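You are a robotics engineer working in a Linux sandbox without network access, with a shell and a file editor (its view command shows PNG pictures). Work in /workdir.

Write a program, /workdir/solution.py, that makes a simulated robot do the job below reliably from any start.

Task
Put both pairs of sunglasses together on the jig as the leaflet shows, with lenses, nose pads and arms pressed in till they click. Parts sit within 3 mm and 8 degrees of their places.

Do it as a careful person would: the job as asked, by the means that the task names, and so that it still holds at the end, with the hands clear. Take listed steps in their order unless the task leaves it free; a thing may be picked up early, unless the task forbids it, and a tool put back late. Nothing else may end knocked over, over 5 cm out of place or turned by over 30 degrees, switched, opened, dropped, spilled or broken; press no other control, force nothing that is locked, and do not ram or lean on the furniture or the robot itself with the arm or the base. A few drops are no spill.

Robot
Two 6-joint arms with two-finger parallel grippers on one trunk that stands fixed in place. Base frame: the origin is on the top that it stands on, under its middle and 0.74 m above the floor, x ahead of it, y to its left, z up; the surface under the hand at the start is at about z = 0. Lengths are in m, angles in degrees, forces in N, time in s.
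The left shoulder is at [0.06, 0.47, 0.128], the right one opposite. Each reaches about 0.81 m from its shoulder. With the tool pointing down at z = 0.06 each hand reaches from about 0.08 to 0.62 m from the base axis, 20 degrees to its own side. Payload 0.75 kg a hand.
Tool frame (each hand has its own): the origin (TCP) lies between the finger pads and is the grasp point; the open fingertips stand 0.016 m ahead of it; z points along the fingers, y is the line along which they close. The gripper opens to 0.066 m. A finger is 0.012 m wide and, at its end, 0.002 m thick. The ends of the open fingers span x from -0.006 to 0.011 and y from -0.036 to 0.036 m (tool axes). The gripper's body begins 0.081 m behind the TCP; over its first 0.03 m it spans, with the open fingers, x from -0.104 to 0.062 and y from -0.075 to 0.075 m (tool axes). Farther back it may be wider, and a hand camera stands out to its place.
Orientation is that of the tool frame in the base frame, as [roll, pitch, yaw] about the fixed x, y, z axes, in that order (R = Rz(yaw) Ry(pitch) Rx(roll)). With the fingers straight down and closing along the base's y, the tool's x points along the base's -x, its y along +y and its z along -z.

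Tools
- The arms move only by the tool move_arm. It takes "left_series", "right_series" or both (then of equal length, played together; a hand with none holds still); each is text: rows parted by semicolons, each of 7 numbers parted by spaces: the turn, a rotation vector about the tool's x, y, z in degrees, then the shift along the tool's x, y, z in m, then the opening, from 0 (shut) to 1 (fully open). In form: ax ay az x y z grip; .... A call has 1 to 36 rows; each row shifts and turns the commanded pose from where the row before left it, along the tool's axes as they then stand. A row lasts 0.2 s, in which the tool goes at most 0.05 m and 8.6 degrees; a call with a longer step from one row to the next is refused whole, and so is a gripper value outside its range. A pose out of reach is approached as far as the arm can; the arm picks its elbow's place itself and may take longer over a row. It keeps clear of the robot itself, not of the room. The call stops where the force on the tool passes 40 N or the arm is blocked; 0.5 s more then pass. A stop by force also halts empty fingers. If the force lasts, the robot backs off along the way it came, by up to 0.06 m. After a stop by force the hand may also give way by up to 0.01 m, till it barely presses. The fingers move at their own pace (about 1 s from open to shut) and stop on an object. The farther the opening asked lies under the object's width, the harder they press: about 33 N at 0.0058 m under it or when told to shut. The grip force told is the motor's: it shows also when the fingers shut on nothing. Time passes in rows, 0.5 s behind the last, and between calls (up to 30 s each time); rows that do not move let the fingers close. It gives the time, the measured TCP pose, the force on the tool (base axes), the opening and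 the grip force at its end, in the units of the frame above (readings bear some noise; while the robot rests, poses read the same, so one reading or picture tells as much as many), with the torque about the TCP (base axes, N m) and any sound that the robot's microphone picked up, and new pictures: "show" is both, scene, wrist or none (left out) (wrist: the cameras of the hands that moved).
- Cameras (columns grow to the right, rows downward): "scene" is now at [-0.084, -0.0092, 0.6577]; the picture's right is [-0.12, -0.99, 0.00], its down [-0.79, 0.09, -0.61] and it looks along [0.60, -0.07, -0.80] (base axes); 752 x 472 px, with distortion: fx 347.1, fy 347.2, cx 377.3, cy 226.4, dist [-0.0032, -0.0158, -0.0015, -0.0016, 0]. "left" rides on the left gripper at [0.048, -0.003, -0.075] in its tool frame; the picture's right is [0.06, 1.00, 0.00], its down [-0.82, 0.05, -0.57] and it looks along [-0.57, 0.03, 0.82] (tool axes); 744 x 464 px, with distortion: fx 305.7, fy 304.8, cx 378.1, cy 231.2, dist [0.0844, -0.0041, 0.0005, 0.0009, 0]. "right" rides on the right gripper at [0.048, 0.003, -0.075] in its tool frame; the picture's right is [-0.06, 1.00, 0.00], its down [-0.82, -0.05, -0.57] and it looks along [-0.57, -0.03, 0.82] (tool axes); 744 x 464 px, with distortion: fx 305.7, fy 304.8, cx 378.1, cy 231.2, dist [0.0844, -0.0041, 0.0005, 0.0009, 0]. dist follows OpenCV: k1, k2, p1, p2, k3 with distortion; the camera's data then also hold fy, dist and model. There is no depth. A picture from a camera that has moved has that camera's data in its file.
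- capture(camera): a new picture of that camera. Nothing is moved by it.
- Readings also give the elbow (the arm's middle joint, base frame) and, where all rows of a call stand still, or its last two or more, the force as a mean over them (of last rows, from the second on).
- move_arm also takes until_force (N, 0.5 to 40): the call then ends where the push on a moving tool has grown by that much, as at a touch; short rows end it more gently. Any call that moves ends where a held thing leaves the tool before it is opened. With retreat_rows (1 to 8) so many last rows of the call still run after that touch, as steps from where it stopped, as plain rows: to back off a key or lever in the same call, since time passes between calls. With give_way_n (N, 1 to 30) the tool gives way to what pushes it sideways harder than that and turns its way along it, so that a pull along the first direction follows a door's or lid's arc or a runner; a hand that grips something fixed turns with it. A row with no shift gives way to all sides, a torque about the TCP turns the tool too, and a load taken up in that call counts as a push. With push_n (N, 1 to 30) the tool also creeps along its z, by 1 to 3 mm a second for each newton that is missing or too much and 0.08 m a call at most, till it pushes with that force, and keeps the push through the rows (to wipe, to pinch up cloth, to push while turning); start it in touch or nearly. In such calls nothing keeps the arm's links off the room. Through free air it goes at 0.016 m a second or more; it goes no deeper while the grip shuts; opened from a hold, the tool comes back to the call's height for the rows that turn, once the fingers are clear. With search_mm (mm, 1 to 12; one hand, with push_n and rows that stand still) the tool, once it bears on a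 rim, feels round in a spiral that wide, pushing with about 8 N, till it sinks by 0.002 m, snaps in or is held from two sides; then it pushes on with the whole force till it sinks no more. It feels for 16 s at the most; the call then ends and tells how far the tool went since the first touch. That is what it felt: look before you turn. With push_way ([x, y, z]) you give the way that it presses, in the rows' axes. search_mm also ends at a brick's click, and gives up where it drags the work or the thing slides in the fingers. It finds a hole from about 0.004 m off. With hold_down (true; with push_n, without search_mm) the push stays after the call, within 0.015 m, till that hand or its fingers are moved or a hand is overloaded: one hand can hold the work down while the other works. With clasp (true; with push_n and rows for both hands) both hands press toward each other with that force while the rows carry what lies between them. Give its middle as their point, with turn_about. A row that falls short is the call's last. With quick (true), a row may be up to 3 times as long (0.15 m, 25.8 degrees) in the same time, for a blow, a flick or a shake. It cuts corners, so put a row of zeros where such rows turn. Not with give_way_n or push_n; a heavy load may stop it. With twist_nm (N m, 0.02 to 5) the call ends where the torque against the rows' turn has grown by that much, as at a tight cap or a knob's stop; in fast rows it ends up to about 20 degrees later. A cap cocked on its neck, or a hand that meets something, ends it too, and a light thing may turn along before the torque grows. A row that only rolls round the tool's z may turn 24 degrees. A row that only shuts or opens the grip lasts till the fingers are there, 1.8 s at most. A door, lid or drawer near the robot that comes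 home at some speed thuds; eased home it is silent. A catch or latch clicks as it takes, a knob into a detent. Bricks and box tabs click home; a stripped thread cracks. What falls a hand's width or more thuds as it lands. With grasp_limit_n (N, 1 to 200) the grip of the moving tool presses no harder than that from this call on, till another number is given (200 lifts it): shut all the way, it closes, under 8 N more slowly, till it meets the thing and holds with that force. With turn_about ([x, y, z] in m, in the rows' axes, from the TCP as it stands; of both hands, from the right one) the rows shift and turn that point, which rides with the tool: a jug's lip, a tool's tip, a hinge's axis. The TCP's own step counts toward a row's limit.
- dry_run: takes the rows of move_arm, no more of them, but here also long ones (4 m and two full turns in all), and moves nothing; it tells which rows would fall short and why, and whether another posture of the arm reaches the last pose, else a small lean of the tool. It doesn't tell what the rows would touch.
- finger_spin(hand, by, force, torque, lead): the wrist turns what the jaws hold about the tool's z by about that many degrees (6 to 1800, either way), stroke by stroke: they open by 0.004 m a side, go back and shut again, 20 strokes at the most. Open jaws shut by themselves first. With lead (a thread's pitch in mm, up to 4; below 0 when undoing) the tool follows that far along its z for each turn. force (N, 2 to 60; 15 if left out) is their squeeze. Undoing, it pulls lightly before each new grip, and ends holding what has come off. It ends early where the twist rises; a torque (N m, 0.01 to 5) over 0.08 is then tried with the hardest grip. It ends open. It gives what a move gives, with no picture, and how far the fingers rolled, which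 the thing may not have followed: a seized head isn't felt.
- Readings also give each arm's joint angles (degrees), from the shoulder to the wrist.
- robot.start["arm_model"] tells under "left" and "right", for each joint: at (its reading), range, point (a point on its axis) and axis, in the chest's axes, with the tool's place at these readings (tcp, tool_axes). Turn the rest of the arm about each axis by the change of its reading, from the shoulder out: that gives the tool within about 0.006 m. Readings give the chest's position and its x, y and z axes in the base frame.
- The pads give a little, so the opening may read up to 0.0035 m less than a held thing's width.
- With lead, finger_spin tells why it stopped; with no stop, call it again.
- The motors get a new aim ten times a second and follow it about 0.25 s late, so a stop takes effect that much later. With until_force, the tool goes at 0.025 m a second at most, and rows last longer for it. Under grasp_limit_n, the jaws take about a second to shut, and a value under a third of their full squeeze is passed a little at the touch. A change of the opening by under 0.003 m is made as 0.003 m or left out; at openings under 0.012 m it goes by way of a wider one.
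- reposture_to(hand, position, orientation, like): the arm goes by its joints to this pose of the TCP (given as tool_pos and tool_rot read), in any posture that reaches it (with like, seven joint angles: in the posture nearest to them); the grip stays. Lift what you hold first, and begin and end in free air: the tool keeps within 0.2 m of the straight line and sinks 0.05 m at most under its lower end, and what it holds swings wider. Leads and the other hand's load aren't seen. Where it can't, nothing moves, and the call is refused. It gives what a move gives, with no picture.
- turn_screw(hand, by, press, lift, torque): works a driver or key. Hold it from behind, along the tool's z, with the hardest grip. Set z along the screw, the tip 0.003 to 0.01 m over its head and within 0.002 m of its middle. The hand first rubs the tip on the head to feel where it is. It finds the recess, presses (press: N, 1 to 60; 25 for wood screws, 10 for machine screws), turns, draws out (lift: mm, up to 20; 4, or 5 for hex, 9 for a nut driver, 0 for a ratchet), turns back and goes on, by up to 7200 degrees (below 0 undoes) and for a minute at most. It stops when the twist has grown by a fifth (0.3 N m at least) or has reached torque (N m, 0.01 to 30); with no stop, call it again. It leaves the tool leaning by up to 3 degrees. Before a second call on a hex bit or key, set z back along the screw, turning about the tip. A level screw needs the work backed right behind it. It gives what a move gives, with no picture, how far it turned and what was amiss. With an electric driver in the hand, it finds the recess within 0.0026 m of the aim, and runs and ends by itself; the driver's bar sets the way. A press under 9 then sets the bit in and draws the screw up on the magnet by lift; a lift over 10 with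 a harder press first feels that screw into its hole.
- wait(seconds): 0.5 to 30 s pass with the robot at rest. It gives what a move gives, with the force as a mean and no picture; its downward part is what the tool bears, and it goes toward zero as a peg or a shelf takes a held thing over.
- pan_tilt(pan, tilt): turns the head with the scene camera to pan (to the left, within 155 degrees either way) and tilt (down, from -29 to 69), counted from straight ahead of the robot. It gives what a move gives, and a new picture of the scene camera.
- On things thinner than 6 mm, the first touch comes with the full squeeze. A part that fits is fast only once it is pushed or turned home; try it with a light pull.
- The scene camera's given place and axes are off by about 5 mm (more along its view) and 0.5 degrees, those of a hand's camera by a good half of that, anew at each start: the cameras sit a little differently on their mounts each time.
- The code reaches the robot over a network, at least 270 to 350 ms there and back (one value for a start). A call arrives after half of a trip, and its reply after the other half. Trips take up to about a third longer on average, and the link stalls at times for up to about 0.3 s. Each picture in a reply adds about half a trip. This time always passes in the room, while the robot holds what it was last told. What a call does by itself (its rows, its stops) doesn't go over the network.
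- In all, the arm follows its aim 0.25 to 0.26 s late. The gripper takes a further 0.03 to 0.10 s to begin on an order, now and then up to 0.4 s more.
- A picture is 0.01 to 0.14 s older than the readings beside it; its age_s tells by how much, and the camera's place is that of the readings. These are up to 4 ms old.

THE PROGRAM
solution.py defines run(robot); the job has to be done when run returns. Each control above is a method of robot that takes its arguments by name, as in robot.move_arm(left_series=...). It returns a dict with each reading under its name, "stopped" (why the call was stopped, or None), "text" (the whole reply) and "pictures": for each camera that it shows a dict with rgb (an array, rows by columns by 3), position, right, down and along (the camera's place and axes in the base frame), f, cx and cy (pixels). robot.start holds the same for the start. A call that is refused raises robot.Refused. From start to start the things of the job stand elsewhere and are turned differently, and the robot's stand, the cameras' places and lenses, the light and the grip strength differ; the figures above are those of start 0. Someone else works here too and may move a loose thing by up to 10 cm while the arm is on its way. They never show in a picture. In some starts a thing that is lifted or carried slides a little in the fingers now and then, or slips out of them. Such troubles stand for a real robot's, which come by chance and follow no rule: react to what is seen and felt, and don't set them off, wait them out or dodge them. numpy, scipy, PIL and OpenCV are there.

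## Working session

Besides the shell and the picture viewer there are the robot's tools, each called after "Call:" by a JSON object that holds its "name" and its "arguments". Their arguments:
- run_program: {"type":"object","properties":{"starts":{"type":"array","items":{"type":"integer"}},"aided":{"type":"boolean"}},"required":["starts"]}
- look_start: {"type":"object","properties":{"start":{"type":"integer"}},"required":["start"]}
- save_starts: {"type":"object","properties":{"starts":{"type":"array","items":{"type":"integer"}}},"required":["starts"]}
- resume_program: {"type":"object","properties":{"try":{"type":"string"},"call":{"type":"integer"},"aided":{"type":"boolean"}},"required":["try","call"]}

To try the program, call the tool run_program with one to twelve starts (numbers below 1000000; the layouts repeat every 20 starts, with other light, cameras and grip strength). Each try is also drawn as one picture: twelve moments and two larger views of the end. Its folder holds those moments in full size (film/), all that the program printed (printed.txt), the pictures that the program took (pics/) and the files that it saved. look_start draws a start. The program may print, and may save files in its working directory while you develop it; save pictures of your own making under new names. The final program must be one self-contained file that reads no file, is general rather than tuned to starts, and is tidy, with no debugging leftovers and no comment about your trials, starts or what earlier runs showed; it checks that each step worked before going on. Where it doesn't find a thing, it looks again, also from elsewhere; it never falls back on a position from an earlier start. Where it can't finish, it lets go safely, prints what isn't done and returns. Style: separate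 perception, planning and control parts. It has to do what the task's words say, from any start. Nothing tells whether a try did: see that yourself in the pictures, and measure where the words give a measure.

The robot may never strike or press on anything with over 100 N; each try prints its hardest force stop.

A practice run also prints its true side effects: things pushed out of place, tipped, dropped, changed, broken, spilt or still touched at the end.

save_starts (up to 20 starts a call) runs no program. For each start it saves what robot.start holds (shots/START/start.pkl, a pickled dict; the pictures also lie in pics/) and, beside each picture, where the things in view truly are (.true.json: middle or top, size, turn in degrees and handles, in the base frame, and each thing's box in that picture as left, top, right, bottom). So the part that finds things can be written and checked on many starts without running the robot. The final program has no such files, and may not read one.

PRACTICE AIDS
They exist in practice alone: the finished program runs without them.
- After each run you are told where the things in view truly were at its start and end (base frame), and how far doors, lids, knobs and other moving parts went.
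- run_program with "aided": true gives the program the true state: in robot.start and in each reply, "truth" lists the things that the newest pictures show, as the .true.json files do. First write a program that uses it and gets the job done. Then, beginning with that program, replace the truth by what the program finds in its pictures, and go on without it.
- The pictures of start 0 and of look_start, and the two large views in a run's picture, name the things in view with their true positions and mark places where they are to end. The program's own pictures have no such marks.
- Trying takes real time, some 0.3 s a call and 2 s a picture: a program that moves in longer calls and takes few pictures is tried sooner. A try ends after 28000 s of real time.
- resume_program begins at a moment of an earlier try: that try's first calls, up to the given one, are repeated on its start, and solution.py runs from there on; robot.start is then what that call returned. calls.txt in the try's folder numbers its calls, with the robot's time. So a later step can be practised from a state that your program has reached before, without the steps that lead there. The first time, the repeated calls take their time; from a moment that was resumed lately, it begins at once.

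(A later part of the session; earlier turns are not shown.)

```bash
cd /workdir && ls && wc -l src/*.py && cat mk.sh && cat src/a_geometry.py src/b_shapes.py
```

```text
ba.py
ba_board.py
ba_jig.py
board.pkl
board2.pkl
body.py
bun.py
clear.py
fing.pkl
fing.py
fing2.py
geo.py
hyst.npy
jig.pkl
kin.py
lay.pkl
lib0.py
lib1.py
mk.sh
mont.py
off.py
par.pkl
par2.pkl
pics
plot.py
rep.py
runs
shots
solution.py
src
src_v1
src_v2
start0
t.py
t2.py
t3.py
tab.py
   81 src/a_geometry.py
  245 src/b_shapes.py
  202 src/c_perception.py
  212 src/d_control.py
   12 src/dev.py
   39 src/devrun.py
  147 src/e_planning.py
    5 src/exp.py
  406 src/f_job.py
 1349 total
cd /workdir/src && cat a_geometry.py b_shapes.py c_perception.py d_control.py e_planning.py f_job.py devrun.py ${1:-/dev/null} > ../solution.py
"""Puts two pairs of sunglasses together on the jig, in the leaflet's order.

Lengths are in mm and angles in degrees, except in the calls to the robot. A pose is a 4 x 4 matrix.
The parts of this file: geometry, shapes, perception, control, planning, the job.
"""
import cv2
import numpy as np
from scipy.spatial import ConvexHull
from scipy.spatial.transform import Rotation

# ======================================================================================================
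# Geometry
# ======================================================================================================

UP = np.array([0.0, 0.0, 1.0])


def pose(axes=np.eye(3), place=(0, 0, 0)):
    matrix = np.eye(4)
    matrix[:3, :3], matrix[:3, 3] = axes, place
    return matrix


def shift(x=0.0, y=0.0, z=0.0):
    return pose(place=(x, y, z))


def turn(x=0.0, y=0.0, z=0.0):
    """The turn by a rotation vector."""
    return pose(Rotation.from_rotvec([x, y, z], degrees=True).as_matrix())


def step(six):
    """The pose that six numbers stand for: a shift, then a rotation vector."""
    return shift(*six[:3]) @ turn(*six[3:])


def six(matrix):
    return np.r_[matrix[:3, 3], Rotation.from_matrix(matrix[:3, :3]).as_rotvec(degrees=True)]


def inv(matrix):
    return pose(matrix[:3, :3].T, -matrix[:3, :3].T @ matrix[:3, 3])


def apply(matrix, points):
    return np.asarray(points, float) @ matrix[:3, :3].T + matrix[:3, 3]


def unit(vectors):
    return vectors / np.maximum(np.linalg.norm(vectors, axis=-1, keepdims=True), 1e-12)


def gap(start, end):
    """The shift and the turn, in the outer frame's axes, that lead from one pose to another."""
    return six(pose(end[:3, :3] @ start[:3, :3].T, end[:3, 3] - start[:3, 3]))


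def moved(start, by):
    """A pose shifted, and turned about its own origin, in the outer frame's axes."""
    return pose(turn(*by[3:])[:3, :3] @ start[:3, :3], start[:3, 3] + by[:3])


def heading(matrix):
    return np.degrees(np.arctan2(matrix[1, 0], matrix[0, 0]))


def tilt(matrix):
    return np.degrees(np.arccos(np.clip(matrix[2, 2], -1, 1)))


def fingers_down(yaw=0.0, pitch=0.0):
    """The tool pointing down, its camera facing along yaw; pitch leans the fingertips that way."""
    return turn(z=yaw) @ turn(y=180 - pitch)


def facing(tool):
    """The yaw of a tool that points down."""
    return np.degrees(np.arctan2(-tool[0, 1], tool[1, 1]))


# ======================================================================================================
# Shapes: what the things look like. In each frame x points away from the robot, y left and z up.
# ======================================================================================================

HOLLOW = -1.0


class Shape:
    """Points on a thing's edges, and the upright prisms that can hide them."""

    def __init__(self):
        self.points, self.along, self.side_a, self.side_b, self.rounding = (np.zeros((0, 3)) for _ in range(5))
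        self.prisms = []

    def edge(self, *values):
        """Adds points, the edge's direction, the normals of its two faces and its radius (below 0: a hollow edge)."""
        for name, value in zip(("points", "along", "side_a", "side_b", "rounding"), values):
            setattr(self, name, np.vstack([getattr(self, name), np.broadcast_to(value, values[0].shape)]))

    def line(self, start, end, side_a, side_b, spacing=2.0, rounding=0.0):
        start, end = np.array(start, float), np.array(end, float)
        count = max(3, int(np.linalg.norm(end - start) / spacing))
        share = (np.arange(count)[:, None] + 1.0) / (count + 1)
        self.edge(start + share * (end - start), unit(end - start), side_a, side_b, rounding)

    def circle(self, x, y, z, radius, facing=1, outer=1, rounding=0.0, count=56):
        angle = (np.arange(count) + 0.5) * 2 * np.pi / count
        out = np.c_[np.cos(angle), np.sin(angle), 0 * angle]
        self.edge([x, y, z] + radius * out, np.cross(UP, out), outer * out, facing * UP, rounding)

    def outline(self, corners, z, facing=1, outer=1, spacing=2.0, rounding=0.0):
        """Level edges between corners that run counterclockwise."""
        for start, end in zip(corners[:-1], corners[1:]):
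            out = np.cross(unit(np.r_[np.subtract(end, start), 0]), UP)
            self.line((*start, z), (*end, z), outer * out, facing * UP, spacing, rounding)

    def box(self, x, y, half_x, half_y, low, high, spacing=2.0, rounding=0.0, stands=True):
        corners = rectangle(x, y, half_x, half_y)
        self.outline(corners, high, spacing=spacing, rounding=rounding)
        self.outline(corners, low, 1 if stands else -1, spacing=spacing, rounding=HOLLOW if stands else rounding)
        for cx, cy in corners[:4]:
            self.line((cx, cy, low), (cx, cy, high), [np.sign(cx - x), 0, 0], [0, np.sign(cy - y), 0], spacing, rounding)
        self.block(x, y, half_x, half_y, low, high)

    def block(self, x, y, half_x, half_y, low, high):
        self.prisms.append(("block", np.array([x, y, low]), high - low, half_x, half_y))

    def ring(self, x, y, inner, outer, low, high):
        self.prisms.append(("ring", np.array([x, y, low]), high - low, inner, outer))

    def add(self, other, place=(0, 0, 0)):
        self.edge(other.points + place, other.along, other.side_a, other.side_b, other.rounding)
        return self.behind(other, place)

    def behind(self, other, place):
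        """Lets another shape hide this one."""
        self.prisms += [(kind, foot + place, *size) for kind, foot, *size in other.prisms]
        return self

    def contour(self, eye):
        """Where the edges seem to lie from this place, which on a rounded one depends on the line of sight."""
        sight, both = unit(eye - self.points), self.side_a + self.side_b
        grazing = unit(np.cross(self.along, sight))
        grazing *= np.sign((grazing * both).sum(1))[:, None]
        in_full_view = np.minimum((sight * self.side_a).sum(1), (sight * self.side_b).sum(1)) > 0
        return self.points + np.maximum(self.rounding, 0) * (np.where(in_full_view[:, None], unit(both), grazing) - both)

    def seen_from(self, eye):
        """Which edge points show clearly from this place."""
        sight = unit(eye - self.points)
        a, b = (sight * self.side_a).sum(1), (sight * self.side_b).sum(1)
        less, more = np.minimum(a, b), np.maximum(a, b)
        seen = np.where(self.rounding[:, 0] < 0, less > 0.15, (more > 0.01) & ((less < 0) | (less > 0.3)))
        rise = np.where(np.abs(sight[:, 2]) < 1e-3, 1e-3, sight[:, 2])
        for kind, foot, height, u, v in self.prisms:
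            levels = foot[2] + np.linspace(0.1, height - 0.1, int(np.clip(height / 1.5, 3, 12)))
            reach = (levels[:, None] - self.points[:, 2]) / rise
            x = self.points[:, 0] + reach * sight[:, 0] - foot[0]
            y = self.points[:, 1] + reach * sight[:, 1] - foot[1]
            if kind == "ring":
                inside = (x * x + y * y < (v - 0.2) ** 2) & (np.hypot(x, y) > u + 0.2)
            else:
                inside = (np.abs(x) < u - 0.2) & (np.abs(y) < v - 0.2)
            seen &= ~(inside & (reach > 0.3)).any(0)
        return seen

    def hulls(self):
        """Corner points of convex bodies that together cover the thing."""
        angle = np.arange(16) * np.pi / 8
        bodies = []
        for kind, foot, height, u, v in self.prisms:
            base = v * np.c_[np.cos(angle), np.sin(angle)] if kind == "ring" else rectangle(0, 0, u, v)
            bodies.append(foot + [(x, y, z) for x, y in base for z in (0, height)])
        return bodies


def rectangle(x, y, half_x, half_y):
    return [(x + i * half_x, y + j * half_y) for i, j in ((-1, -1), (1, -1), (1, 1), (-1, 1), (-1, -1))]


RIM_Y, RIM_RADIUS, RIM_HEIGHT, LEDGE = 33.5, 27.52, 5.4, 2.5
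SOCKET_X, SOCKET_Y, SOCKET_TOP = 13.05, 65.55, 10.55
PEG_X, BRIDGE_TOP = 11.0, 4.9
LENS_RADIUS, LENS_HEIGHT = 22.87, 3.0
PAD_HALF_WIDTH, PAD_HEIGHT = 8.55, 9.7
ARM_HALF_WIDTH, TENON = 2.4, 7.0
NEST_Y, NEST_Z = 85.0, 30.0


def socket_shape():
    """The origin is where the tip of an arm's tenon is to be."""
    shape = Shape()
    shape.box(0, 0, 6.3, 4.82, TENON - SOCKET_TOP, TENON, 1.3, 0.27, stands=False)
    shape.outline(rectangle(0, 0, 3.56, 2.06), TENON + 0.01, outer=-1, spacing=1.1)
    return shape


def front_shape():
    """The origin lies between the rims' middles, at their underside."""
    shape = Shape()
    for side in (-1, 1):
        y = side * RIM_Y
        shape.circle(0, y, RIM_HEIGHT, RIM_RADIUS, rounding=0.25)
        shape.circle(0, y, 0, RIM_RADIUS, facing=-1, rounding=0.6)
        shape.circle(0, y, RIM_HEIGHT, 24.37, outer=-1)
        shape.circle(0, y, LEDGE + 0.1, 20.92, outer=-1)
        shape.ring(0, y, 24.37, RIM_RADIUS, 0, RIM_HEIGHT)
        shape.ring(0, y, 20.92, RIM_RADIUS, 0, LEDGE + 0.1)
        shape.add(socket_shape(), (SOCKET_X, side * SOCKET_Y, SOCKET_TOP - TENON))
        shape.block(SOCKET_X, side * 61, 6.25, 3, 0, RIM_HEIGHT)
    shape.outline([(15.7, -8), (15.7, 8)], BRIDGE_TOP, spacing=1.5, rounding=0.25)
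    shape.outline([(6.6, 6), (6.6, -6)], BRIDGE_TOP, spacing=1.5, rounding=0.25)
    shape.block(PEG_X, 0, 4.5, 12, 0, BRIDGE_TOP)
    return shape


def lens_shape():
    """The origin is the middle of the underside."""
    shape = Shape()
    shape.circle(0, 0, LENS_HEIGHT, LENS_RADIUS, rounding=1.08, count=80)
    shape.circle(0, 0, 0, LENS_RADIUS, facing=-1, rounding=1.08, count=80)
    shape.ring(0, 0, -1, LENS_RADIUS - 0.3, 0, LENS_HEIGHT)
    return shape


def pad_shape():
    """The origin is the middle of the body's underside; the legs point toward the robot."""
    shape, w, top, toward = Shape(), PAD_HALF_WIDTH, PAD_HEIGHT, [-1, 0, 0]
    shape.outline([(-15.9, -w), (4.7, -w), (4.7, w), (-15.9, w)], top, spacing=0.9, rounding=0.4)
    shape.line((-4.7, -2.8, 0), (-4.7, 2.8, 0), toward, -UP, 0.9, 0.4)
    shape.block(0, 0, 4.6, w - 0.1, 0.3, top - 0.4)
    for side in (-1, 1):
        shape.line((-4.7, side * 2.9, top), (-15.9, side * 5.7, top - 0.2), [-0.24, -0.97 * side, 0], UP, 0.9, 0.4)
        shape.line((-15.9, side * 5.7, 1.1), (-15.9, side * w, 1.1), toward, -UP, 0.7, 0.4)
        for y, out in ((5.7, -1), (w, 1)):
            shape.line((-15.9, side * y, 1.1), (-15.9, side * y, top), toward, [0, side * out, 0], 1.6, 0.4)
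        shape.block(-10.2, side * 7.1, 5.6, 1.35, 1.5, top - 0.6)
    return shape


def arm_shape():
    """The origin is the tip of the tenon; the hook leans toward the robot."""
    shape, across = Shape(), np.array([0, ARM_HALF_WIDTH, 0])
    near = np.array([(-4.6, 0, TENON), (-3.3, 0, 96), (-10.8, 0, 116), (-27.5, 0, 139.4)])
    far = np.array([(4.6, 0, TENON), (3.3, 0, 96), (-3.2, 0, 116), (-18.5, 0, 140)])
    for corners, facing in ((near, -1), (far, 1)):
        for low, high in zip(corners[:-1], corners[1:]):
            out = facing * unit(np.cross(across, high - low))
            for side in (-1, 1):
                shape.line(low + side * across, high + side * across, out, [0, side, 0], 2.2, 0.2)
        shape.line(corners[0] - across, corners[0] + across, [facing, 0, 0], -UP, 0.5, 0.2)
        shape.line(corners[-1] - across, corners[-1] + across, out, UP, 0.5, 0.2)
    for side in (-1, 1):
        shape.line(near[-1] + side * across, far[-1] + side * across, UP, [0, side, 0], 1.3, 0.2)
    shape.block(0, 0, 3.3, ARM_HALF_WIDTH, TENON + 0.5, 96)
    shape.block(0, 0, 3.2, 1.7, 0.5, TENON + 0.5)
    return shape


def board_shape():
    """The origin is on the table under the board's middle."""
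    shape = Shape()
    shape.box(0, 0, 85, 85, 0, 9.7, 4.1, 2.1)
    shape.box(65.2, 0, 12, 59.9, 9.7, 43.5, 3.3, 0.3)
    for side in (-1, 1):
        shape.block(-55, side * RIM_Y, 16, 18, 9.7, 20)
    return shape


def jig_shape():
    """The origin is on the table under the jig's middle."""
    shape = Shape()
    shape.box(0, 0, 50, 170, 0, 18.2, 4.3, 2.5)
    for nest in (-NEST_Y, NEST_Y):
        for side in (-1, 1):
            y = nest + side * RIM_Y
            shape.circle(0, y, NEST_Z, 24.5)
            shape.circle(0, y, NEST_Z + 1.8, 19.9)
            shape.circle(0, y, 18.2, 24.5, rounding=HOLLOW)
            shape.ring(0, y, -1, 24.5, 18.2, NEST_Z)
            shape.ring(0, y, -1, 19.9, NEST_Z, NEST_Z + 1.8)
            shape.box(SOCKET_X, nest + side * SOCKET_Y, 5.75, 4.5, 18.2, NEST_Z - 0.1, rounding=0.2)
        shape.ring(-10, nest, -1, 4.5, 18.2, 35)
    return shape


TIP_Z = 15.5          # the fingertips, ahead of the TCP
TIP_X = 4.0           # the middle of their ends
TIP_FAR, TIP_NEAR = np.array([-1.0, -0.2, 15.1]), np.array([8.95, 0.1, 15.95])
FAR_EDGE, NEAR_EDGE = np.array([-0.366, 0.102, -1.0]), np.array([0.196, 0.454, -1.0])


def finger_outlines(opening):
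    """Each finger's outline as its own camera sees it, in the tool frame, from the far root to the near one."""
    bend = TIP_NEAR + 36 * NEAR_EDGE
    line = np.array([TIP_FAR + 62 * FAR_EDGE, TIP_FAR, TIP_NEAR, bend, bend + [0, 90, 0]]) + [0, opening / 2, 0]
    return line, line * [1, -1, 1]


def fingers_shape(opening):
    shape = Shape()
    for root, far, near, bend, _ in finger_outlines(opening):
        for start, end, spacing in ((far, far + 0.6 * (root - far), 2.5), (far, near, 1), (near, bend, 2.5)):
            shape.line(start, end, [0.6, 0, -0.8], [-0.6, 0, 0.8], spacing)
    return shape


def finger_bodies(opening):
    """Convex bodies that together cover the fingers in their camera's picture."""
    return [body for root, far, near, bend, beyond in finger_outlines(opening)
            for body in (np.array([root, far, near, bend]), np.array([root, bend, beyond, root + beyond - bend]))]


def hand_boxes(opening):
    """Boxes that cover the hand, as rows of lowest and highest x, y and z in the tool frame."""
    boxes = [(-25, 25, -75, 75, -125, -81), (-104, -55, -25, 25, -140, -96), (-60, -25, -20, 20, -140, -110),
             (25, 62, -13, 13, -88, -60), (-30, 30, -30, 30, -220, -110)]
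    for up in range(6, 97, 6):
        far, near = TIP_FAR + up * FAR_EDGE, TIP_NEAR + up * NEAR_EDGE
        for side in (-1, 1):
            ys = sorted(side * (opening / 2 + np.array([0, min(near[1] + 2, 21)])))
            boxes.append((max(far[0], -24), min(near[0], 24), *ys, TIP_Z - up, TIP_Z - up + 6))
    return np.array(boxes, float)
```

```bash
cd /workdir && cat src/c_perception.py
```

```text
# ======================================================================================================
# Perception: poses of known shapes from single pictures
# ======================================================================================================

class Picture:
    """A picture with its lens, the camera's pose and what is known to stand in its way."""

    def __init__(self, data):
        self.rgb = np.asarray(data["rgb"])
        self.smooth = cv2.GaussianBlur(self.rgb.astype(np.float32), (0, 0), 0.7)
        self.focal = np.array([data["f"], data.get("fy", data["f"])], float)
        self.centre = np.array([data["cx"], data["cy"]], float)
        self.dist = np.array(data.get("dist", np.zeros(5)), float)
        axes = Rotation.from_matrix(np.array([data["right"], data["down"], data["along"]], float).T)
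        self.pose = pose(axes.as_matrix(), 1000 * np.array(data["position"], float))
        self.size = np.array(self.rgb.shape[1::-1])
        self.blinds = []
        self.directions = edge_directions(self.smooth)

    def pixels(self, points):
        """Where points of the camera's frame show."""
        depth = np.maximum(points[..., 2], 1.0)
        x, y = np.clip(points[..., 0] / depth, -2, 2), np.clip(points[..., 1] / depth, -2, 2)
        k1, k2, p1, p2, k3 = self.dist
        r = x * x + y * y
        scale = 1 + r * (k1 + r * (k2 + r * k3))
        return self.centre + self.focal * np.stack([x * scale + 2 * p1 * x * y + p2 * (r + 2 * x * x),
                                                    y * scale + p1 * (r + 2 * y * y) + 2 * p2 * x * y], -1)

    def blind(self, corners):
        """Leaves out what lies in line with a convex body, given by its corners in the camera's frame."""
        self.blinds.append(ConvexHull(corners[:, :2] / np.maximum(corners[:, 2:], 5.0)).equations)

    def clear(self, points, margin=4.0):
        """Which points of the camera's frame show in the picture, away from its border and its blinds."""
        pixels = self.pixels(points)
        clear = (points[..., 2] > 15) & ((pixels > margin + 2) & (pixels < self.size - margin - 3)).all(-1)
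        flat = points[..., :2] / np.maximum(points[..., 2:], 1.0)
        for sides in self.blinds:
            clear &= (flat @ sides[:, :2].T + sides[:, 2]).max(-1) > margin / self.focal[0]
        return clear

    def colours(self, pixels):
        pixels = pixels.astype(np.float32)
        return cv2.remap(self.smooth, pixels[..., 0], pixels[..., 1], cv2.INTER_CUBIC, None, cv2.BORDER_REPLICATE)

    def from_above(self, xs, ys, z):
        """The picture laid on a level grid, and which of its cells it shows."""
        points = apply(inv(self.pose), np.stack([*np.meshgrid(xs, ys), np.full((len(ys), len(xs)), z)], -1))
        return self.colours(self.pixels(points)), self.clear(points)


def edge_directions(colours, blur=1.3):
    """The edges' directions as complex numbers of twice their angle, near 1 in size on a clear edge."""
    soft = cv2.GaussianBlur(colours, (0, 0), blur)
    slope = (cv2.Sobel(soft, -1, 1, 0) + 1j * cv2.Sobel(soft, -1, 0, 1)) / 8
    slope = np.take_along_axis(slope, np.abs(slope).argmax(2)[..., None], 2)[..., 0]
    return slope * slope / (np.abs(slope) ** 2 + 4)


def edge_pixels(picture, points, along, in_camera):
    """Where edge points show, and the edges' normals there."""
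    pixels = picture.pixels(apply(in_camera, points))
    run = unit(picture.pixels(apply(in_camera, points + 0.1 * along)) - pixels)
    return pixels, np.stack([run[..., 1], -run[..., 0]], -1)


def visible(picture, shape, in_camera):
    eye = inv(in_camera)[:3, 3]
    seen = shape.seen_from(eye) & picture.clear(apply(in_camera, shape.points))
    return shape.contour(eye)[seen], shape.along[seen]


def nearest_edges(picture, pixels, normals, reach):
    """How far along its normal the likeliest edge lies from each pixel, and how much that counts (0 to 1)."""
    steps = np.arange(-reach - 1, reach + 1.01, 0.25)
    line = pixels[:, None] + steps[None, :, None] * normals[:, None]
    aside = normals[:, None, ::-1] * [-1, 1]
    profile = sum(picture.colours(line + k * aside) for k in (-1, 0, 1)) / 3
    slope, steps = np.linalg.norm(profile[:, 4:] - profile[:, :-4], axis=2), steps[2:-2]
    peak = (slope[:, 1:-1] >= slope[:, :-2]) & (slope[:, 1:-1] > slope[:, 2:])
    merit = slope[:, 1:-1] * peak * np.exp(-0.5 * (steps[1:-1] / (0.8 * reach)) ** 2)
    best, rows = merit.argmax(1) + 1, np.arange(len(pixels))
    before, top, after = slope[rows, best - 1], slope[rows, best], slope[rows, best + 1]
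    offset = steps[best] + 0.125 * (before - after) / np.minimum(before - 2 * top + after, -1e-6)
    weight = np.where((merit.max(1) > 0) & (top > 3), np.minimum(top / 15, 1), 0)
    return np.where(weight > 0, offset, 0), weight


class Fit:
    """A shape's pose in the base frame, with the share and the number of its edge points that were found."""

    def __init__(self, where, share=0.0, count=0):
        self.pose, self.share, self.count = where, share, count


def refine(picture, shape, guess, spread, reaches=(6, 4, 3, 2, 2)):
    """Lays the shape's edges on the picture's. The guess is good to spread: six numbers in its own axes."""
    start = in_camera = inv(picture.pose) @ guess
    trust = (0.5 / np.array(spread, float)) ** 2
    for reach in reaches:
        points, along = visible(picture, shape, in_camera)
        if len(points) < 8:
            return Fit(guess)
        pixels, normals = edge_pixels(picture, points, along, in_camera)
        offset, weight = nearest_edges(picture, pixels, normals, reach)
        found = pixels + offset[:, None] * normals
        for _ in range(4):
            seen = apply(in_camera, points)
            miss = ((picture.pixels(seen) - found) * normals).sum(1)
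            pull = np.c_[normals, -(normals * seen[:, :2]).sum(1) / seen[:, 2]] * picture.focal[0] / seen[:, 2:]
            pull = pull @ in_camera[:3, :3]
            slope = np.c_[pull, np.radians(np.cross(points, pull))]
            counts = weight ** 2 / (1 + (miss / (reach / 5)) ** 2)
            change = np.linalg.solve(slope.T @ (slope * counts[:, None]) + np.diag(trust),
                                     slope.T @ (counts * miss) + trust * six(inv(start) @ in_camera))
            in_camera = in_camera @ step(-change)
    hits = (np.abs(miss) < 0.9) & (weight > 0)
    return Fit(picture.pose @ in_camera, hits.mean(), int(hits.sum()))


def search(picture, shape, guess, changes, sweep, keep=4):
    """The few best poses among changes of the guess, each also swept across the picture by so many pixels."""
    in_camera = inv(picture.pose) @ guess
    points, along = visible(picture, shape, in_camera)
    if len(points) < 8:
        return [guess]
    points, along = points[::1 + len(points) // 300], along[::1 + len(points) // 300]
    slopes = np.pad(picture.directions, sweep + 1)
    offsets = np.arange(-sweep, sweep + 1, 2)
    results = []
    for change in changes:
        pixels, normals = edge_pixels(picture, points, along, in_camera @ change)
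        columns, rows = (np.clip(np.round(pixels), 0, picture.size - 1).astype(int) + sweep + 1).T
        wanted = (normals[:, 0] - 1j * normals[:, 1]) ** 2
        score = (slopes[rows + offsets[:, None, None], columns + offsets[None, :, None]] @ wanted).real
        row, column = np.unravel_index(score.argmax(), score.shape)
        middle = apply(in_camera @ change, points).mean(0)
        across = np.array([offsets[column], offsets[row]]) * middle[2] / picture.focal
        results.append((score.max(), picture.pose @ shift(*across) @ in_camera @ change))
    return [where for _, where in sorted(results, key=lambda result: -result[0])[:keep]]


def best_of(fits):
    return max(fits, key=lambda fit: fit.count * fit.share)


def locate(picture, shape, guess, doubt):
    """The pose of a thing that lies within about doubt mm of the guess."""
    eye = inv(guess) @ picture.pose
    rolls, depths = np.linspace(-1, 1, 5) * min(doubt / 3, 5), np.linspace(-1, 1, 7) * min(doubt, 12)
    changes = [eye @ shift(z=depth) @ turn(z=roll) @ inv(eye) for depth in depths for roll in rolls]
    spread = [doubt] * 3 + [min(doubt / 4, 3)] * 3
    fits = [refine(picture, shape, start, spread, (8, 6, 4, 3, 2, 2))
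            for start in search(picture, shape, guess, changes, 2 * int(1.5 * doubt + 2), 6)]
    return best_of(fits + [refine(picture, shape, guess, spread)])


def in_fingers(picture, shape, tool, held, spread):
    """A held part's fit near where it was gripped, and the best one if it has slid or swung between the fingers."""
    tips = tool @ shift(TIP_X, 0, TIP_Z - 4)
    changes = [inv(tool @ held) @ tips @ shift(x, 0, z) @ turn(y=swing) @ inv(tips) @ tool @ held
               for x, z in ((0, 0), (-4, 0), (4, 0), (0, -4), (0, 4)) for swing in range(-24, 25, 4)]
    slid = [refine(picture, shape, start, spread) for start in search(picture, shape, tool @ held, changes, 8)]
    return refine(picture, shape, tool @ held, spread), best_of(slid)


def scan(picture, shape, middle, reach, yaws, keep=6, cell=2.0):
    """The likeliest poses of a thing that lies level, with its origin within reach (x, y) of the middle."""
    tops = (shape.side_b[:, 2] > 0.99) & (shape.rounding[:, 0] >= 0) & shape.seen_from(1e4 * UP)
    points, normals = shape.points[tops], shape.side_a[tops]
    half = int(np.hypot(*points[:, :2].T).max() / cell) + 2
    xs, ys = (middle[k] + cell * np.arange(-(n := int(reach[k] / cell) + half), n + 1) for k in (0, 1))
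    scores = np.zeros((len(yaws), len(ys), len(xs)), np.float32)
    for level in np.unique(np.round(points[:, 2] / 5)):
        chosen = np.round(points[:, 2] / 5) == level
        colours, shown = picture.from_above(xs, ys, middle[2] + points[chosen, 2].mean())
        directions = edge_directions(colours) * shown
        for score, yaw in zip(scores, yaws):
            columns, rows = np.round(apply(turn(z=yaw), points[chosen])[:, :2].T / cell).astype(int) + half
            wanted = np.zeros((2 * half + 1,) * 2, np.complex64)
            wanted[rows, columns] = (apply(turn(z=yaw), normals[chosen]) @ [1, 1j, 0]) ** 2
            score += sum(cv2.filter2D(np.float32(part(directions)), -1, np.float32(part(wanted)))
                         for part in (np.real, np.imag))
    scores, poses = scores[:, half:-half, half:-half], []
    for _ in range(keep):
        k, row, column = np.unravel_index(scores.argmax(), scores.shape)
        poses.append(shift(xs[column + half], ys[row + half], middle[2]) @ turn(z=yaws[k]))
        scores[max(k - 2, 0):k + 3, max(row - 6, 0):row + 7, max(column - 6, 0):column + 7] = -np.inf
    return poses


def camera_mount(picture, tool, opening):
    """The hand camera's pose in the tool frame, from where the fingers show, and how well they fit."""
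    shape = fingers_shape(opening)
    changes = [shift(*(depth * (inv(tool) @ picture.pose)[:3, 2])) for depth in range(-15, 16, 3)]
    fits = [refine(picture, shape, start, [9, 9, 9, 0.3, 0.3, 0.3])
            for start in search(picture, shape, tool, changes, 36)]
    best = max(fits, key=lambda fit: fit.count)
    return inv(best.pose) @ picture.pose, best.share
```

```bash
cd /workdir && cat src/d_control.py src/e_planning.py
```

```text
# ======================================================================================================
# Control: one arm with soft, sticky joints
# ======================================================================================================

FULL_OPENING = 66.0
JOINTS = [0, 1, 3, 4, 5, 6]                                 # base, shoulder, elbow and the three of the wrist
WRIST = np.array([0.0, 0.0, -200.0])
STICTION = np.array([0.18, 0.65, 0.55])                     # how far a joint's aim may lead before it slips
SAG = np.array([0.0, -0.75, -0.35, 0.0, 0.0, 0.0])          # the lead that just bears the arm's weight
CREEP = np.array([0.025, 0.08])                             # the share of its lead that a stuck shoulder or elbow creeps a second
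STIFFNESS = np.array([6.3, 6.3, 6.3, 2.0, 2.0, 2.0])        # N m a degree
SHOWN = 1.4                                                 # N m that the force reading shows for a degree of lead


class Trouble(Exception):
    """A step did not go as planned."""


class Linkage:
    """The arm's joints, from the shoulder out."""

    def __init__(self, start, side):
        model = start["arm_model"][side]
        self.at, self.ranges, axes, points = (np.array(model[key], float)[JOINTS] for key in ("at", "range", "axis", "point"))
        self.axes, self.points = unit(axes), 1000 * (points + start["chest position"])
        self.tool = pose(Rotation.from_matrix(np.transpose(model["tool_axes"])).as_matrix(),
                         1000 * np.add(model["tcp"], start["chest position"]))

    def follow(self, joints, point=(0, 0, 0)):
        """The tool's pose, and how a point of it shifts and the tool turns for one degree of each joint."""
        link, ways, pivots = pose(), [], []
        for axis, pivot, angle in zip(self.axes, self.points, joints - self.at):
            ways.append(link[:3, :3] @ axis)
            pivots.append(apply(link, pivot))
            link = link @ shift(*pivot) @ turn(*axis * angle) @ shift(*-pivot)
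        tool = link @ self.tool
        return tool, np.c_[np.radians(np.cross(ways, apply(tool, point) - pivots)), ways].T

    def slack(self, goal):
        """How far the joints stay from the ends of their ranges at a goal with the fingers down."""
        x, y = goal[:2, 3] - self.points[0, :2]
        base = np.degrees(np.arctan2(y, x))
        joints = np.array([base * self.axes[0, 2], 10, 80, 0, 90, (base - facing(goal)) * self.axes[0, 2]])
        for _ in range(12):
            tool, jacobian = self.follow(joints)
            change = np.linalg.solve(jacobian, gap(tool, goal))
            if np.abs(change).max() < 1:
                return np.minimum(joints - self.ranges[:, 0], self.ranges[:, 1] - joints).min()
            joints = joints + change / max(np.abs(change).max() / 25, 1)
        return -30.0


class Hand:
    """Keeps track of the aim that the motors were given, and steers by the lead of that aim, joint by joint."""

    def __init__(self, robot, side):
        self.robot, self.side = robot, side
        self.linkage = Linkage(robot.start, side)
        self.clicks = 0
        self.take(robot.start)
        self.aim, self.grip = self.pose, self.opening
        self.mount = None
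        self.rest = SAG.copy()
        self.braced = np.zeros(3)       # the wrist's lead against a push

    def take(self, reply):
        def reading(name):
            return np.array(reply[f"{self.side}_{name}"], float)
        self.reply = reply
        axes = Rotation.from_euler("xyz", reading("tool_rot"), degrees=True).as_matrix()
        self.pose = pose(axes, 1000 * reading("tool_pos"))
        self.opening = 1000 * float(reading("width"))
        self.force = reading("mean force" if f"{self.side}_mean force" in reply else "contact_force")
        self.joints = reading("joint angles")
        heard = " ".join(line for line in reply["text"].splitlines() if line.startswith("heard"))
        self.clicks += "snap" in heard or "click" in heard
        trace(self)  #dev
        if extra(self) or reply['stopped']: say('!!', reply['time_s'], reply['stopped'], extra(self))  #dev

    def jacobian(self, point=(0, 0, 0)):
        return self.linkage.follow(self.joints[JOINTS], point)[1]

    def lead_now(self):
        return np.linalg.solve(self.jacobian(), gap(self.pose, self.aim))

    def strain(self):
        """The lead of the three big joints beyond their rest, as their motors' torques show it."""
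        return -np.degrees(self.jacobian(WRIST)[:3, :3].T @ self.force) / 1000 / SHOWN

    def send(self, aims, **options):
        """Leads the aim through these poses, one a row."""
        for first in range(0, len(aims), 36):
            rows, last = [], None
            for aim in aims[first:first + 36]:
                change = np.zeros(6) if aim is last else six(inv(self.aim) @ aim)
                change, last = np.r_[np.round(change[:3], 1), np.round(change[3:], 2)], aim
                self.aim = self.aim @ step(change)
                rows.append("%.2f %.2f %.2f %.4f %.4f %.4f %.3f"
                            % (*change[3:], *change[:3] / 1000, self.grip / FULL_OPENING))
            self.take(self.robot.move_arm(**{self.side + "_series": "; ".join(rows)}, **options))
            if self.reply["stopped"] or "out of reach" in self.reply["text"]:
                self.aim = self.pose
                raise Trouble(self.reply["stopped"] or "a pose is out of reach")

    def glide(self, *aims, pace=30.0, hold=0):
        """Straight lines through the aims, at pace mm a row, with a pause at each corner."""
        path, start = [], self.aim
        for aim in aims:
            way = gap(start, aim)
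            count = int(max(np.linalg.norm(way[:3]) / pace, np.linalg.norm(way[3:]) / 7)) + 1
            path += path[-1:] + [moved(start, way * (k + 1) / count) for k in range(count)]
            start = aim
        self.send(path + path[-1:] * hold)

    def move(self, *goals, **options):
        """Straight lines through the goals, allowing for the arm's sag."""
        sag, self.braced = self.jacobian() @ self.rest, np.zeros(3)
        self.glide(*[moved(goal, sag) for goal in goals], **options)

    def renew_aim(self):
        """In free air, gives the aim outright, so that it is known for certain again."""
        for lift in (0, 5, 15, 30):
            aim = shift(z=lift) @ moved(self.pose, self.jacobian() @ self.rest)
            angles = Rotation.from_matrix(aim[:3, :3]).as_euler("xyz", degrees=True)
            try:
                self.take(self.robot.reposture_to(hand=self.side, position=list(aim[:3, 3] / 1000),
                                                  orientation=list(angles), like=list(self.joints)))
            except self.robot.Refused:
                say('refused')  #dev
                continue
            self.aim = aim
            return

    def set_grip(self, opening):
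        self.grip = opening
        self.send([self.aim] * 2)

    def lead(self, lead, wrist=(0, 0, 0), hold=3):
        """Sets the big joints' aims so far beyond where they would rest, and turns the wrist's aims by so much."""
        lead = np.r_[self.rest[:3] + lead, self.lead_now()[3:] + wrist]
        self.glide(moved(self.pose, self.jacobian() @ lead), hold=hold)

    def relax(self, hold=0):
        self.bear(np.zeros(3), np.zeros(3), hold)

    def miss(self, goal, point):
        """Where the shoulder alone would bring a point of the tool beside its place at the goal, and its height."""
        sink = self.jacobian(point)[:3, 1]
        miss = apply(goal, point) - apply(self.pose, point)
        return (miss - sink * miss[2] / sink[2])[:2], -miss[2]

    def settle(self, goal, point, across, above, rounds=14):
        """Brings a point of the tool over its place at the goal: within across, at a height in the range above."""
        t0 = self.reply['time_s']  #dev
        lead = np.zeros(3)
        for count in range(rounds):
            aside, height = self.miss(goal, point)
            if np.linalg.norm(aside) < across and above[0] <= height <= above[1]:
                break
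            jacobian = self.jacobian(point)
            miss = np.r_[aside, 0] + jacobian[:3, 1] / jacobian[2, 1] * (np.mean(above) - height)
            wrist = np.linalg.solve(jacobian, np.r_[miss, gap(self.pose, goal)[3:]])[3:]
            wrist = np.where(np.abs(wrist) > (0.7 if count == 0 else 1.3), wrist, 0)
            need = np.linalg.solve(jacobian[:3, :3], miss - jacobian[:3, 3:] @ wrist)
            reach = np.abs(need) * np.linalg.norm(jacobian[:3, :3], axis=0)
            need *= reach > [0.4 * across, 0.3 * (above[1] - above[0]), 0.4 * across]
            lead, seconds = self.lead_for(need, lead)
            j0 = self.joints[JOINTS]  #dev
            self.lead(lead, wrist, max(3, int((seconds - 1) / 0.2)))
            if VERBOSE: say('      ', aside, '%.2f' % height, 'need', need, wrist, 'lead', lead, '%.1f' % seconds, 'went', self.joints[JOINTS] - j0, self.strain())  #dev
            self.rest[1:3] += 0.25 * (self.lead_now()[:3] - self.strain() - self.rest[:3])[1:]
            self.rest = np.clip(self.rest, SAG - 1, SAG + 1)
        aside, height = self.miss(goal, point)
        say('   settle', count, '%.0fs' % (self.reply['time_s'] - t0), aside, '%.2f' % height, gap(self.pose, goal)[3:], self.rest[1:3])  #dev
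        return np.linalg.norm(aside)

    def lead_for(self, need, last):
        """The leads that turn the joints as needed, and for how long: big steps by slipping, small ones by creeping."""
        slips = np.abs(need) > [0, 0.2, 0.15]
        lead = np.where(slips, np.abs(need) + STICTION * [0.7, 0.75, 0.6], 0)
        creep, most = np.abs(need[1:]) / CREEP, 0.65 * STICTION[1:]
        seconds = 0 if slips[1:].any() else np.clip((creep / most).max(), 1.5, 5)
        lead[1:] = np.where(slips[1:], lead[1:], np.minimum(creep / max(seconds, 1.5), most))
        lead[1] += 0.45 * (slips[1] and need[1] < 0)
        if need[0] * last[0] > 0:
            lead[0] = max(lead[0], min(abs(self.lead_now()[0]), 2 * STICTION[0]) + abs(need[0]))
        return np.sign(need) * lead, seconds

    def sink(self, point, lowest):
        """Lets the shoulder alone down gently, till a point of the tool rests on something or is this low."""
        heights = [np.inf, np.inf, apply(self.pose, point)[2]]
        while heights[-1] > lowest and heights[-3] - heights[-1] > 0.3 and len(heights) < 16:
            self.lead([0, STICTION[1] + 0.2, 0])
            heights.append(apply(self.pose, point)[2])
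        say('   sink', np.array(heights[2:]) - lowest)  #dev

    def bear(self, point, force, hold=3):
        """Has a point of the tool push with this force, or come nearer to what it is to push on."""
        lead = np.degrees(self.jacobian(point)[:3].T @ force) / 1000 / STIFFNESS
        wrist, self.braced = lead[3:] - self.braced, lead[3:]
        self.lead(lead[:3] + [0, 0.55 * np.any(force), 0], wrist, hold)

    def picture(self):
        self.send([self.aim] * 2, show="wrist")
        picture = Picture(self.reply["pictures"][self.side])
        if self.mount is not None:
            picture.pose = self.pose @ self.mount
            for body in finger_bodies(self.opening):
                picture.blind(apply(inv(self.mount), body))
        return picture


# ======================================================================================================
# Planning: the parts and their order, how to hold each, and ways round what stands up
# ======================================================================================================

TIPS = np.array([TIP_X, 0, TIP_Z])
VIEW = 70.0           # how far back along the fingers the hand first looks at its goal
DECK = 60.0           # all but the arms lies under this height
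LET_GO = 7.0          # how much wider than a part the fingers open to leave it
ROOM = 16.0           # the room that is worth seeking round the hand


def tips_at(x, y, z, yaw=0.0, pitch=0.0):
    """The tool's pose with its fingertips at this place."""
    return shift(x, y, z) @ fingers_down(yaw, pitch) @ shift(*-TIPS)


def backed(tool, way):
    return tool @ shift(z=-way)


class Kind:
    """A kind of part: its shape, its width between the fingers, their opening round it, and the ways to hold it."""

    def __init__(self, name, shape, width, opening, play, grasps, turns=(0,)):
        self.name, self.shape, self.width, self.opening = name, shape, width, opening
        self.play = play                    # how far it may move, in its own axes, as it is gripped
        self.grasps, self.turns = grasps, turns


FRONT = Kind("front", front_shape(), 2 * RIM_RADIUS, 66, [2, 2, 1, 2, 1, 2],
             [tips_at(0, -side * RIM_Y, -0.5, side * yaw, pitch)
              for pitch in (-5, 5, 15) for yaw in (90, 70, 110) for side in (-1, 1)])
LENS = Kind("lens", lens_shape(), 2 * LENS_RADIUS, 55, [1, 1, 0.5, 2, 2, 0.1],
            [tips_at(0, 0, -1.0, 0, pitch) for pitch in (-7, -12, 0)], turns=range(-120, 121, 15))
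PAD = Kind("nose pad", pad_shape(), 2 * PAD_HALF_WIDTH, 26, [1, 0.5, 0.3, 0.5, 2, 0.5],
           [tips_at(0, 0, 4.5, 0, pitch) for pitch in (16, 20, 24)])
ARM = Kind("arm", arm_shape(), 2 * ARM_HALF_WIDTH, 24, [0.25, 0.5, 0.15, 0.4, 0.3, 0.3], [tips_at(0, 0, 44, 0, 39)])


class Part:
    """One part, with its place on its board and its place on the front."""

    def __init__(self, kind, on_board, on_front):
        self.kind, self.on_board, self.on_front = kind, np.array(on_board, float), np.array(on_front, float)
        self.state = "on board"             # later "held", "laid" at its place, "loose" elsewhere, or "mounted"
        self.lies = None                    # its pose when loose, if that is known


class Pair:
    """One pair of sunglasses: its parts in the leaflet's order, and its nest on the jig."""

    def __init__(self, name, lens_hue, nest_side):
        self.name, self.lens_hue = name, lens_hue
        self.nest = np.array([0, nest_side * NEST_Y, NEST_Z])
        sides = (-nest_side, nest_side)
        self.parts = [Part(FRONT, (-55, 0, 20), (0, 0, 0)),
                      *(Part(LENS, (8.1, side * 50, 21.6), (0, side * RIM_Y, LEDGE)) for side in sides),
                      Part(PAD, (13.1, 0, 19.9), (PEG_X, 0, BRIDGE_TOP)),
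                      *(Part(ARM, (64.8, side * 35, 9), (SOCKET_X, side * SOCKET_Y, SOCKET_TOP - TENON)) for side in sides)]

    def those(self, state, but=None):
        return [part for part in self.parts if part.state == state and part is not but]

    def board(self):
        """The board's shape with what lies on it."""
        shape = board_shape()
        for part in self.those("on board"):
            shape.add(part.kind.shape, part.on_board)
        return shape

    def glasses(self):
        """The shape of what is put together so far."""
        shape = Shape()
        for part in self.those("mounted"):
            shape.add(part.kind.shape, part.on_front)
        return shape


def loaded_jig(pairs):
    shape = jig_shape()
    for pair in pairs:
        shape.add(pair.glasses(), pair.nest)
    return shape


def standing_arms(pair, board, pairs, jig, but=None):
    """Points on the arms that stand in this pair's board or on the jig."""
    places = [board @ shift(*part.on_board) for part in pair.those("on board", but) if part.kind is ARM]
    places += [jig @ shift(*other.nest + part.on_front)
               for other in pairs for part in other.those("mounted", but) if part.kind is ARM]
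    return np.vstack([apply(place, ARM.shape.points[::4]) for place in places] + [1e4 * UP])


def room(tool, boxes, obstacles):
    """How near the hand comes to any of these points."""
    points = apply(inv(tool), obstacles)[:, None]
    return np.linalg.norm(np.maximum(0, np.maximum(boxes[:, ::2] - points, points - boxes[:, 1::2])), axis=2).min()


def best_turn(kind, grasp, opening, where, liked, linkage, obstacles):
    """The merit of a grasp on a part that lies there, and the turn of a round part that serves it best."""
    def merit(angle):
        tools = [backed(where @ turn(z=angle) @ grasp, way) for way in (0, VIEW / 2, VIEW)]
        nearest = min(room(tool, hand_boxes(opening), obstacles) for tool in tools)
        slack = min(linkage.slack(tool) for tool in tools[::2])
        return min(nearest, ROOM) - 2 * max(14 - slack, 0) - abs(angle - liked) / 30
    return max((merit(angle), angle) for angle in kind.turns)


def plan_grasp(part, source, target, linkage, obstacles):
    """The grasp that leaves the most room at both places, and a round part's turn at each."""
    liked = 90 * np.sign(part.on_front[1]) * (part.kind is LENS)
    plans = []
    for rank, grasp in enumerate(part.kind.grasps):
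        taking, taken = best_turn(part.kind, grasp, part.kind.opening, source, liked, linkage, obstacles)
        laying, laid = best_turn(part.kind, grasp, part.kind.width + LET_GO, target, -liked, linkage, obstacles)
        plans.append((min(taking, laying) + 0.2 * max(taking, laying) - 0.2 * rank, rank, taken, laid))
        if min(taking, laying) > ROOM - 1:
            break
    _, rank, taken, laid = max(plans)
    say('   plan', np.array(max(plans)))  #dev
    return part.kind.grasps[rank], turn(z=taken), turn(z=laid)


def plan_way(start, goal, boxes, linkage, obstacles):
    """The corners of a low way that keeps clear: up, across (round the near side if need be) and down."""
    def raised(tool, lift):
        corners = boxes[:, [[x, y, z] for x in (0, 1) for y in (2, 3) for z in (4, 5)]]
        return shift(z=max(DECK + lift - apply(tool, corners)[..., 2].min(), 0)) @ tool

    ways = []
    for lift, back in sorted(((lift, back) for lift in (0, 30, 70, 140) for back in (0, 60, 120)), key=lambda way: 2 * way[0] + way[1]):
        first, last = raised(start, lift), raised(goal, lift)
        middle = shift(*(first[:3, 3] + last[:3, 3]) / 2 - [back, 0, 0]) @ fingers_down((facing(first) + facing(last)) / 2)
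        middle = middle @ turn(y=np.degrees(np.arcsin((first[2, 0] + last[2, 0]) / 2)))
        corners = [start, first, middle, last, goal]
        rooms = [min(room(moved(a, share * gap(a, b)), boxes, obstacles), 1.5 * ROOM)
                 for a, b in zip(corners, corners[1:]) for share in np.linspace(0, 1, 9)]
        merit = min(rooms) - 2 * max(8 - min(linkage.slack(corner) for corner in (first, middle, last)), 0)
        ways.append((merit, -len(ways), corners))
        if merit >= min(rooms[0], rooms[-1]) - 1:
            break
    corners = max(ways, key=lambda way: way[:2])[2]
    if len(ways) > 1: say('   way', len(ways), '%.0f' % max(w[0] for w in ways))  #dev
    return [corner for corner, before in zip(corners[1:], corners) if not np.allclose(corner, before)]
```

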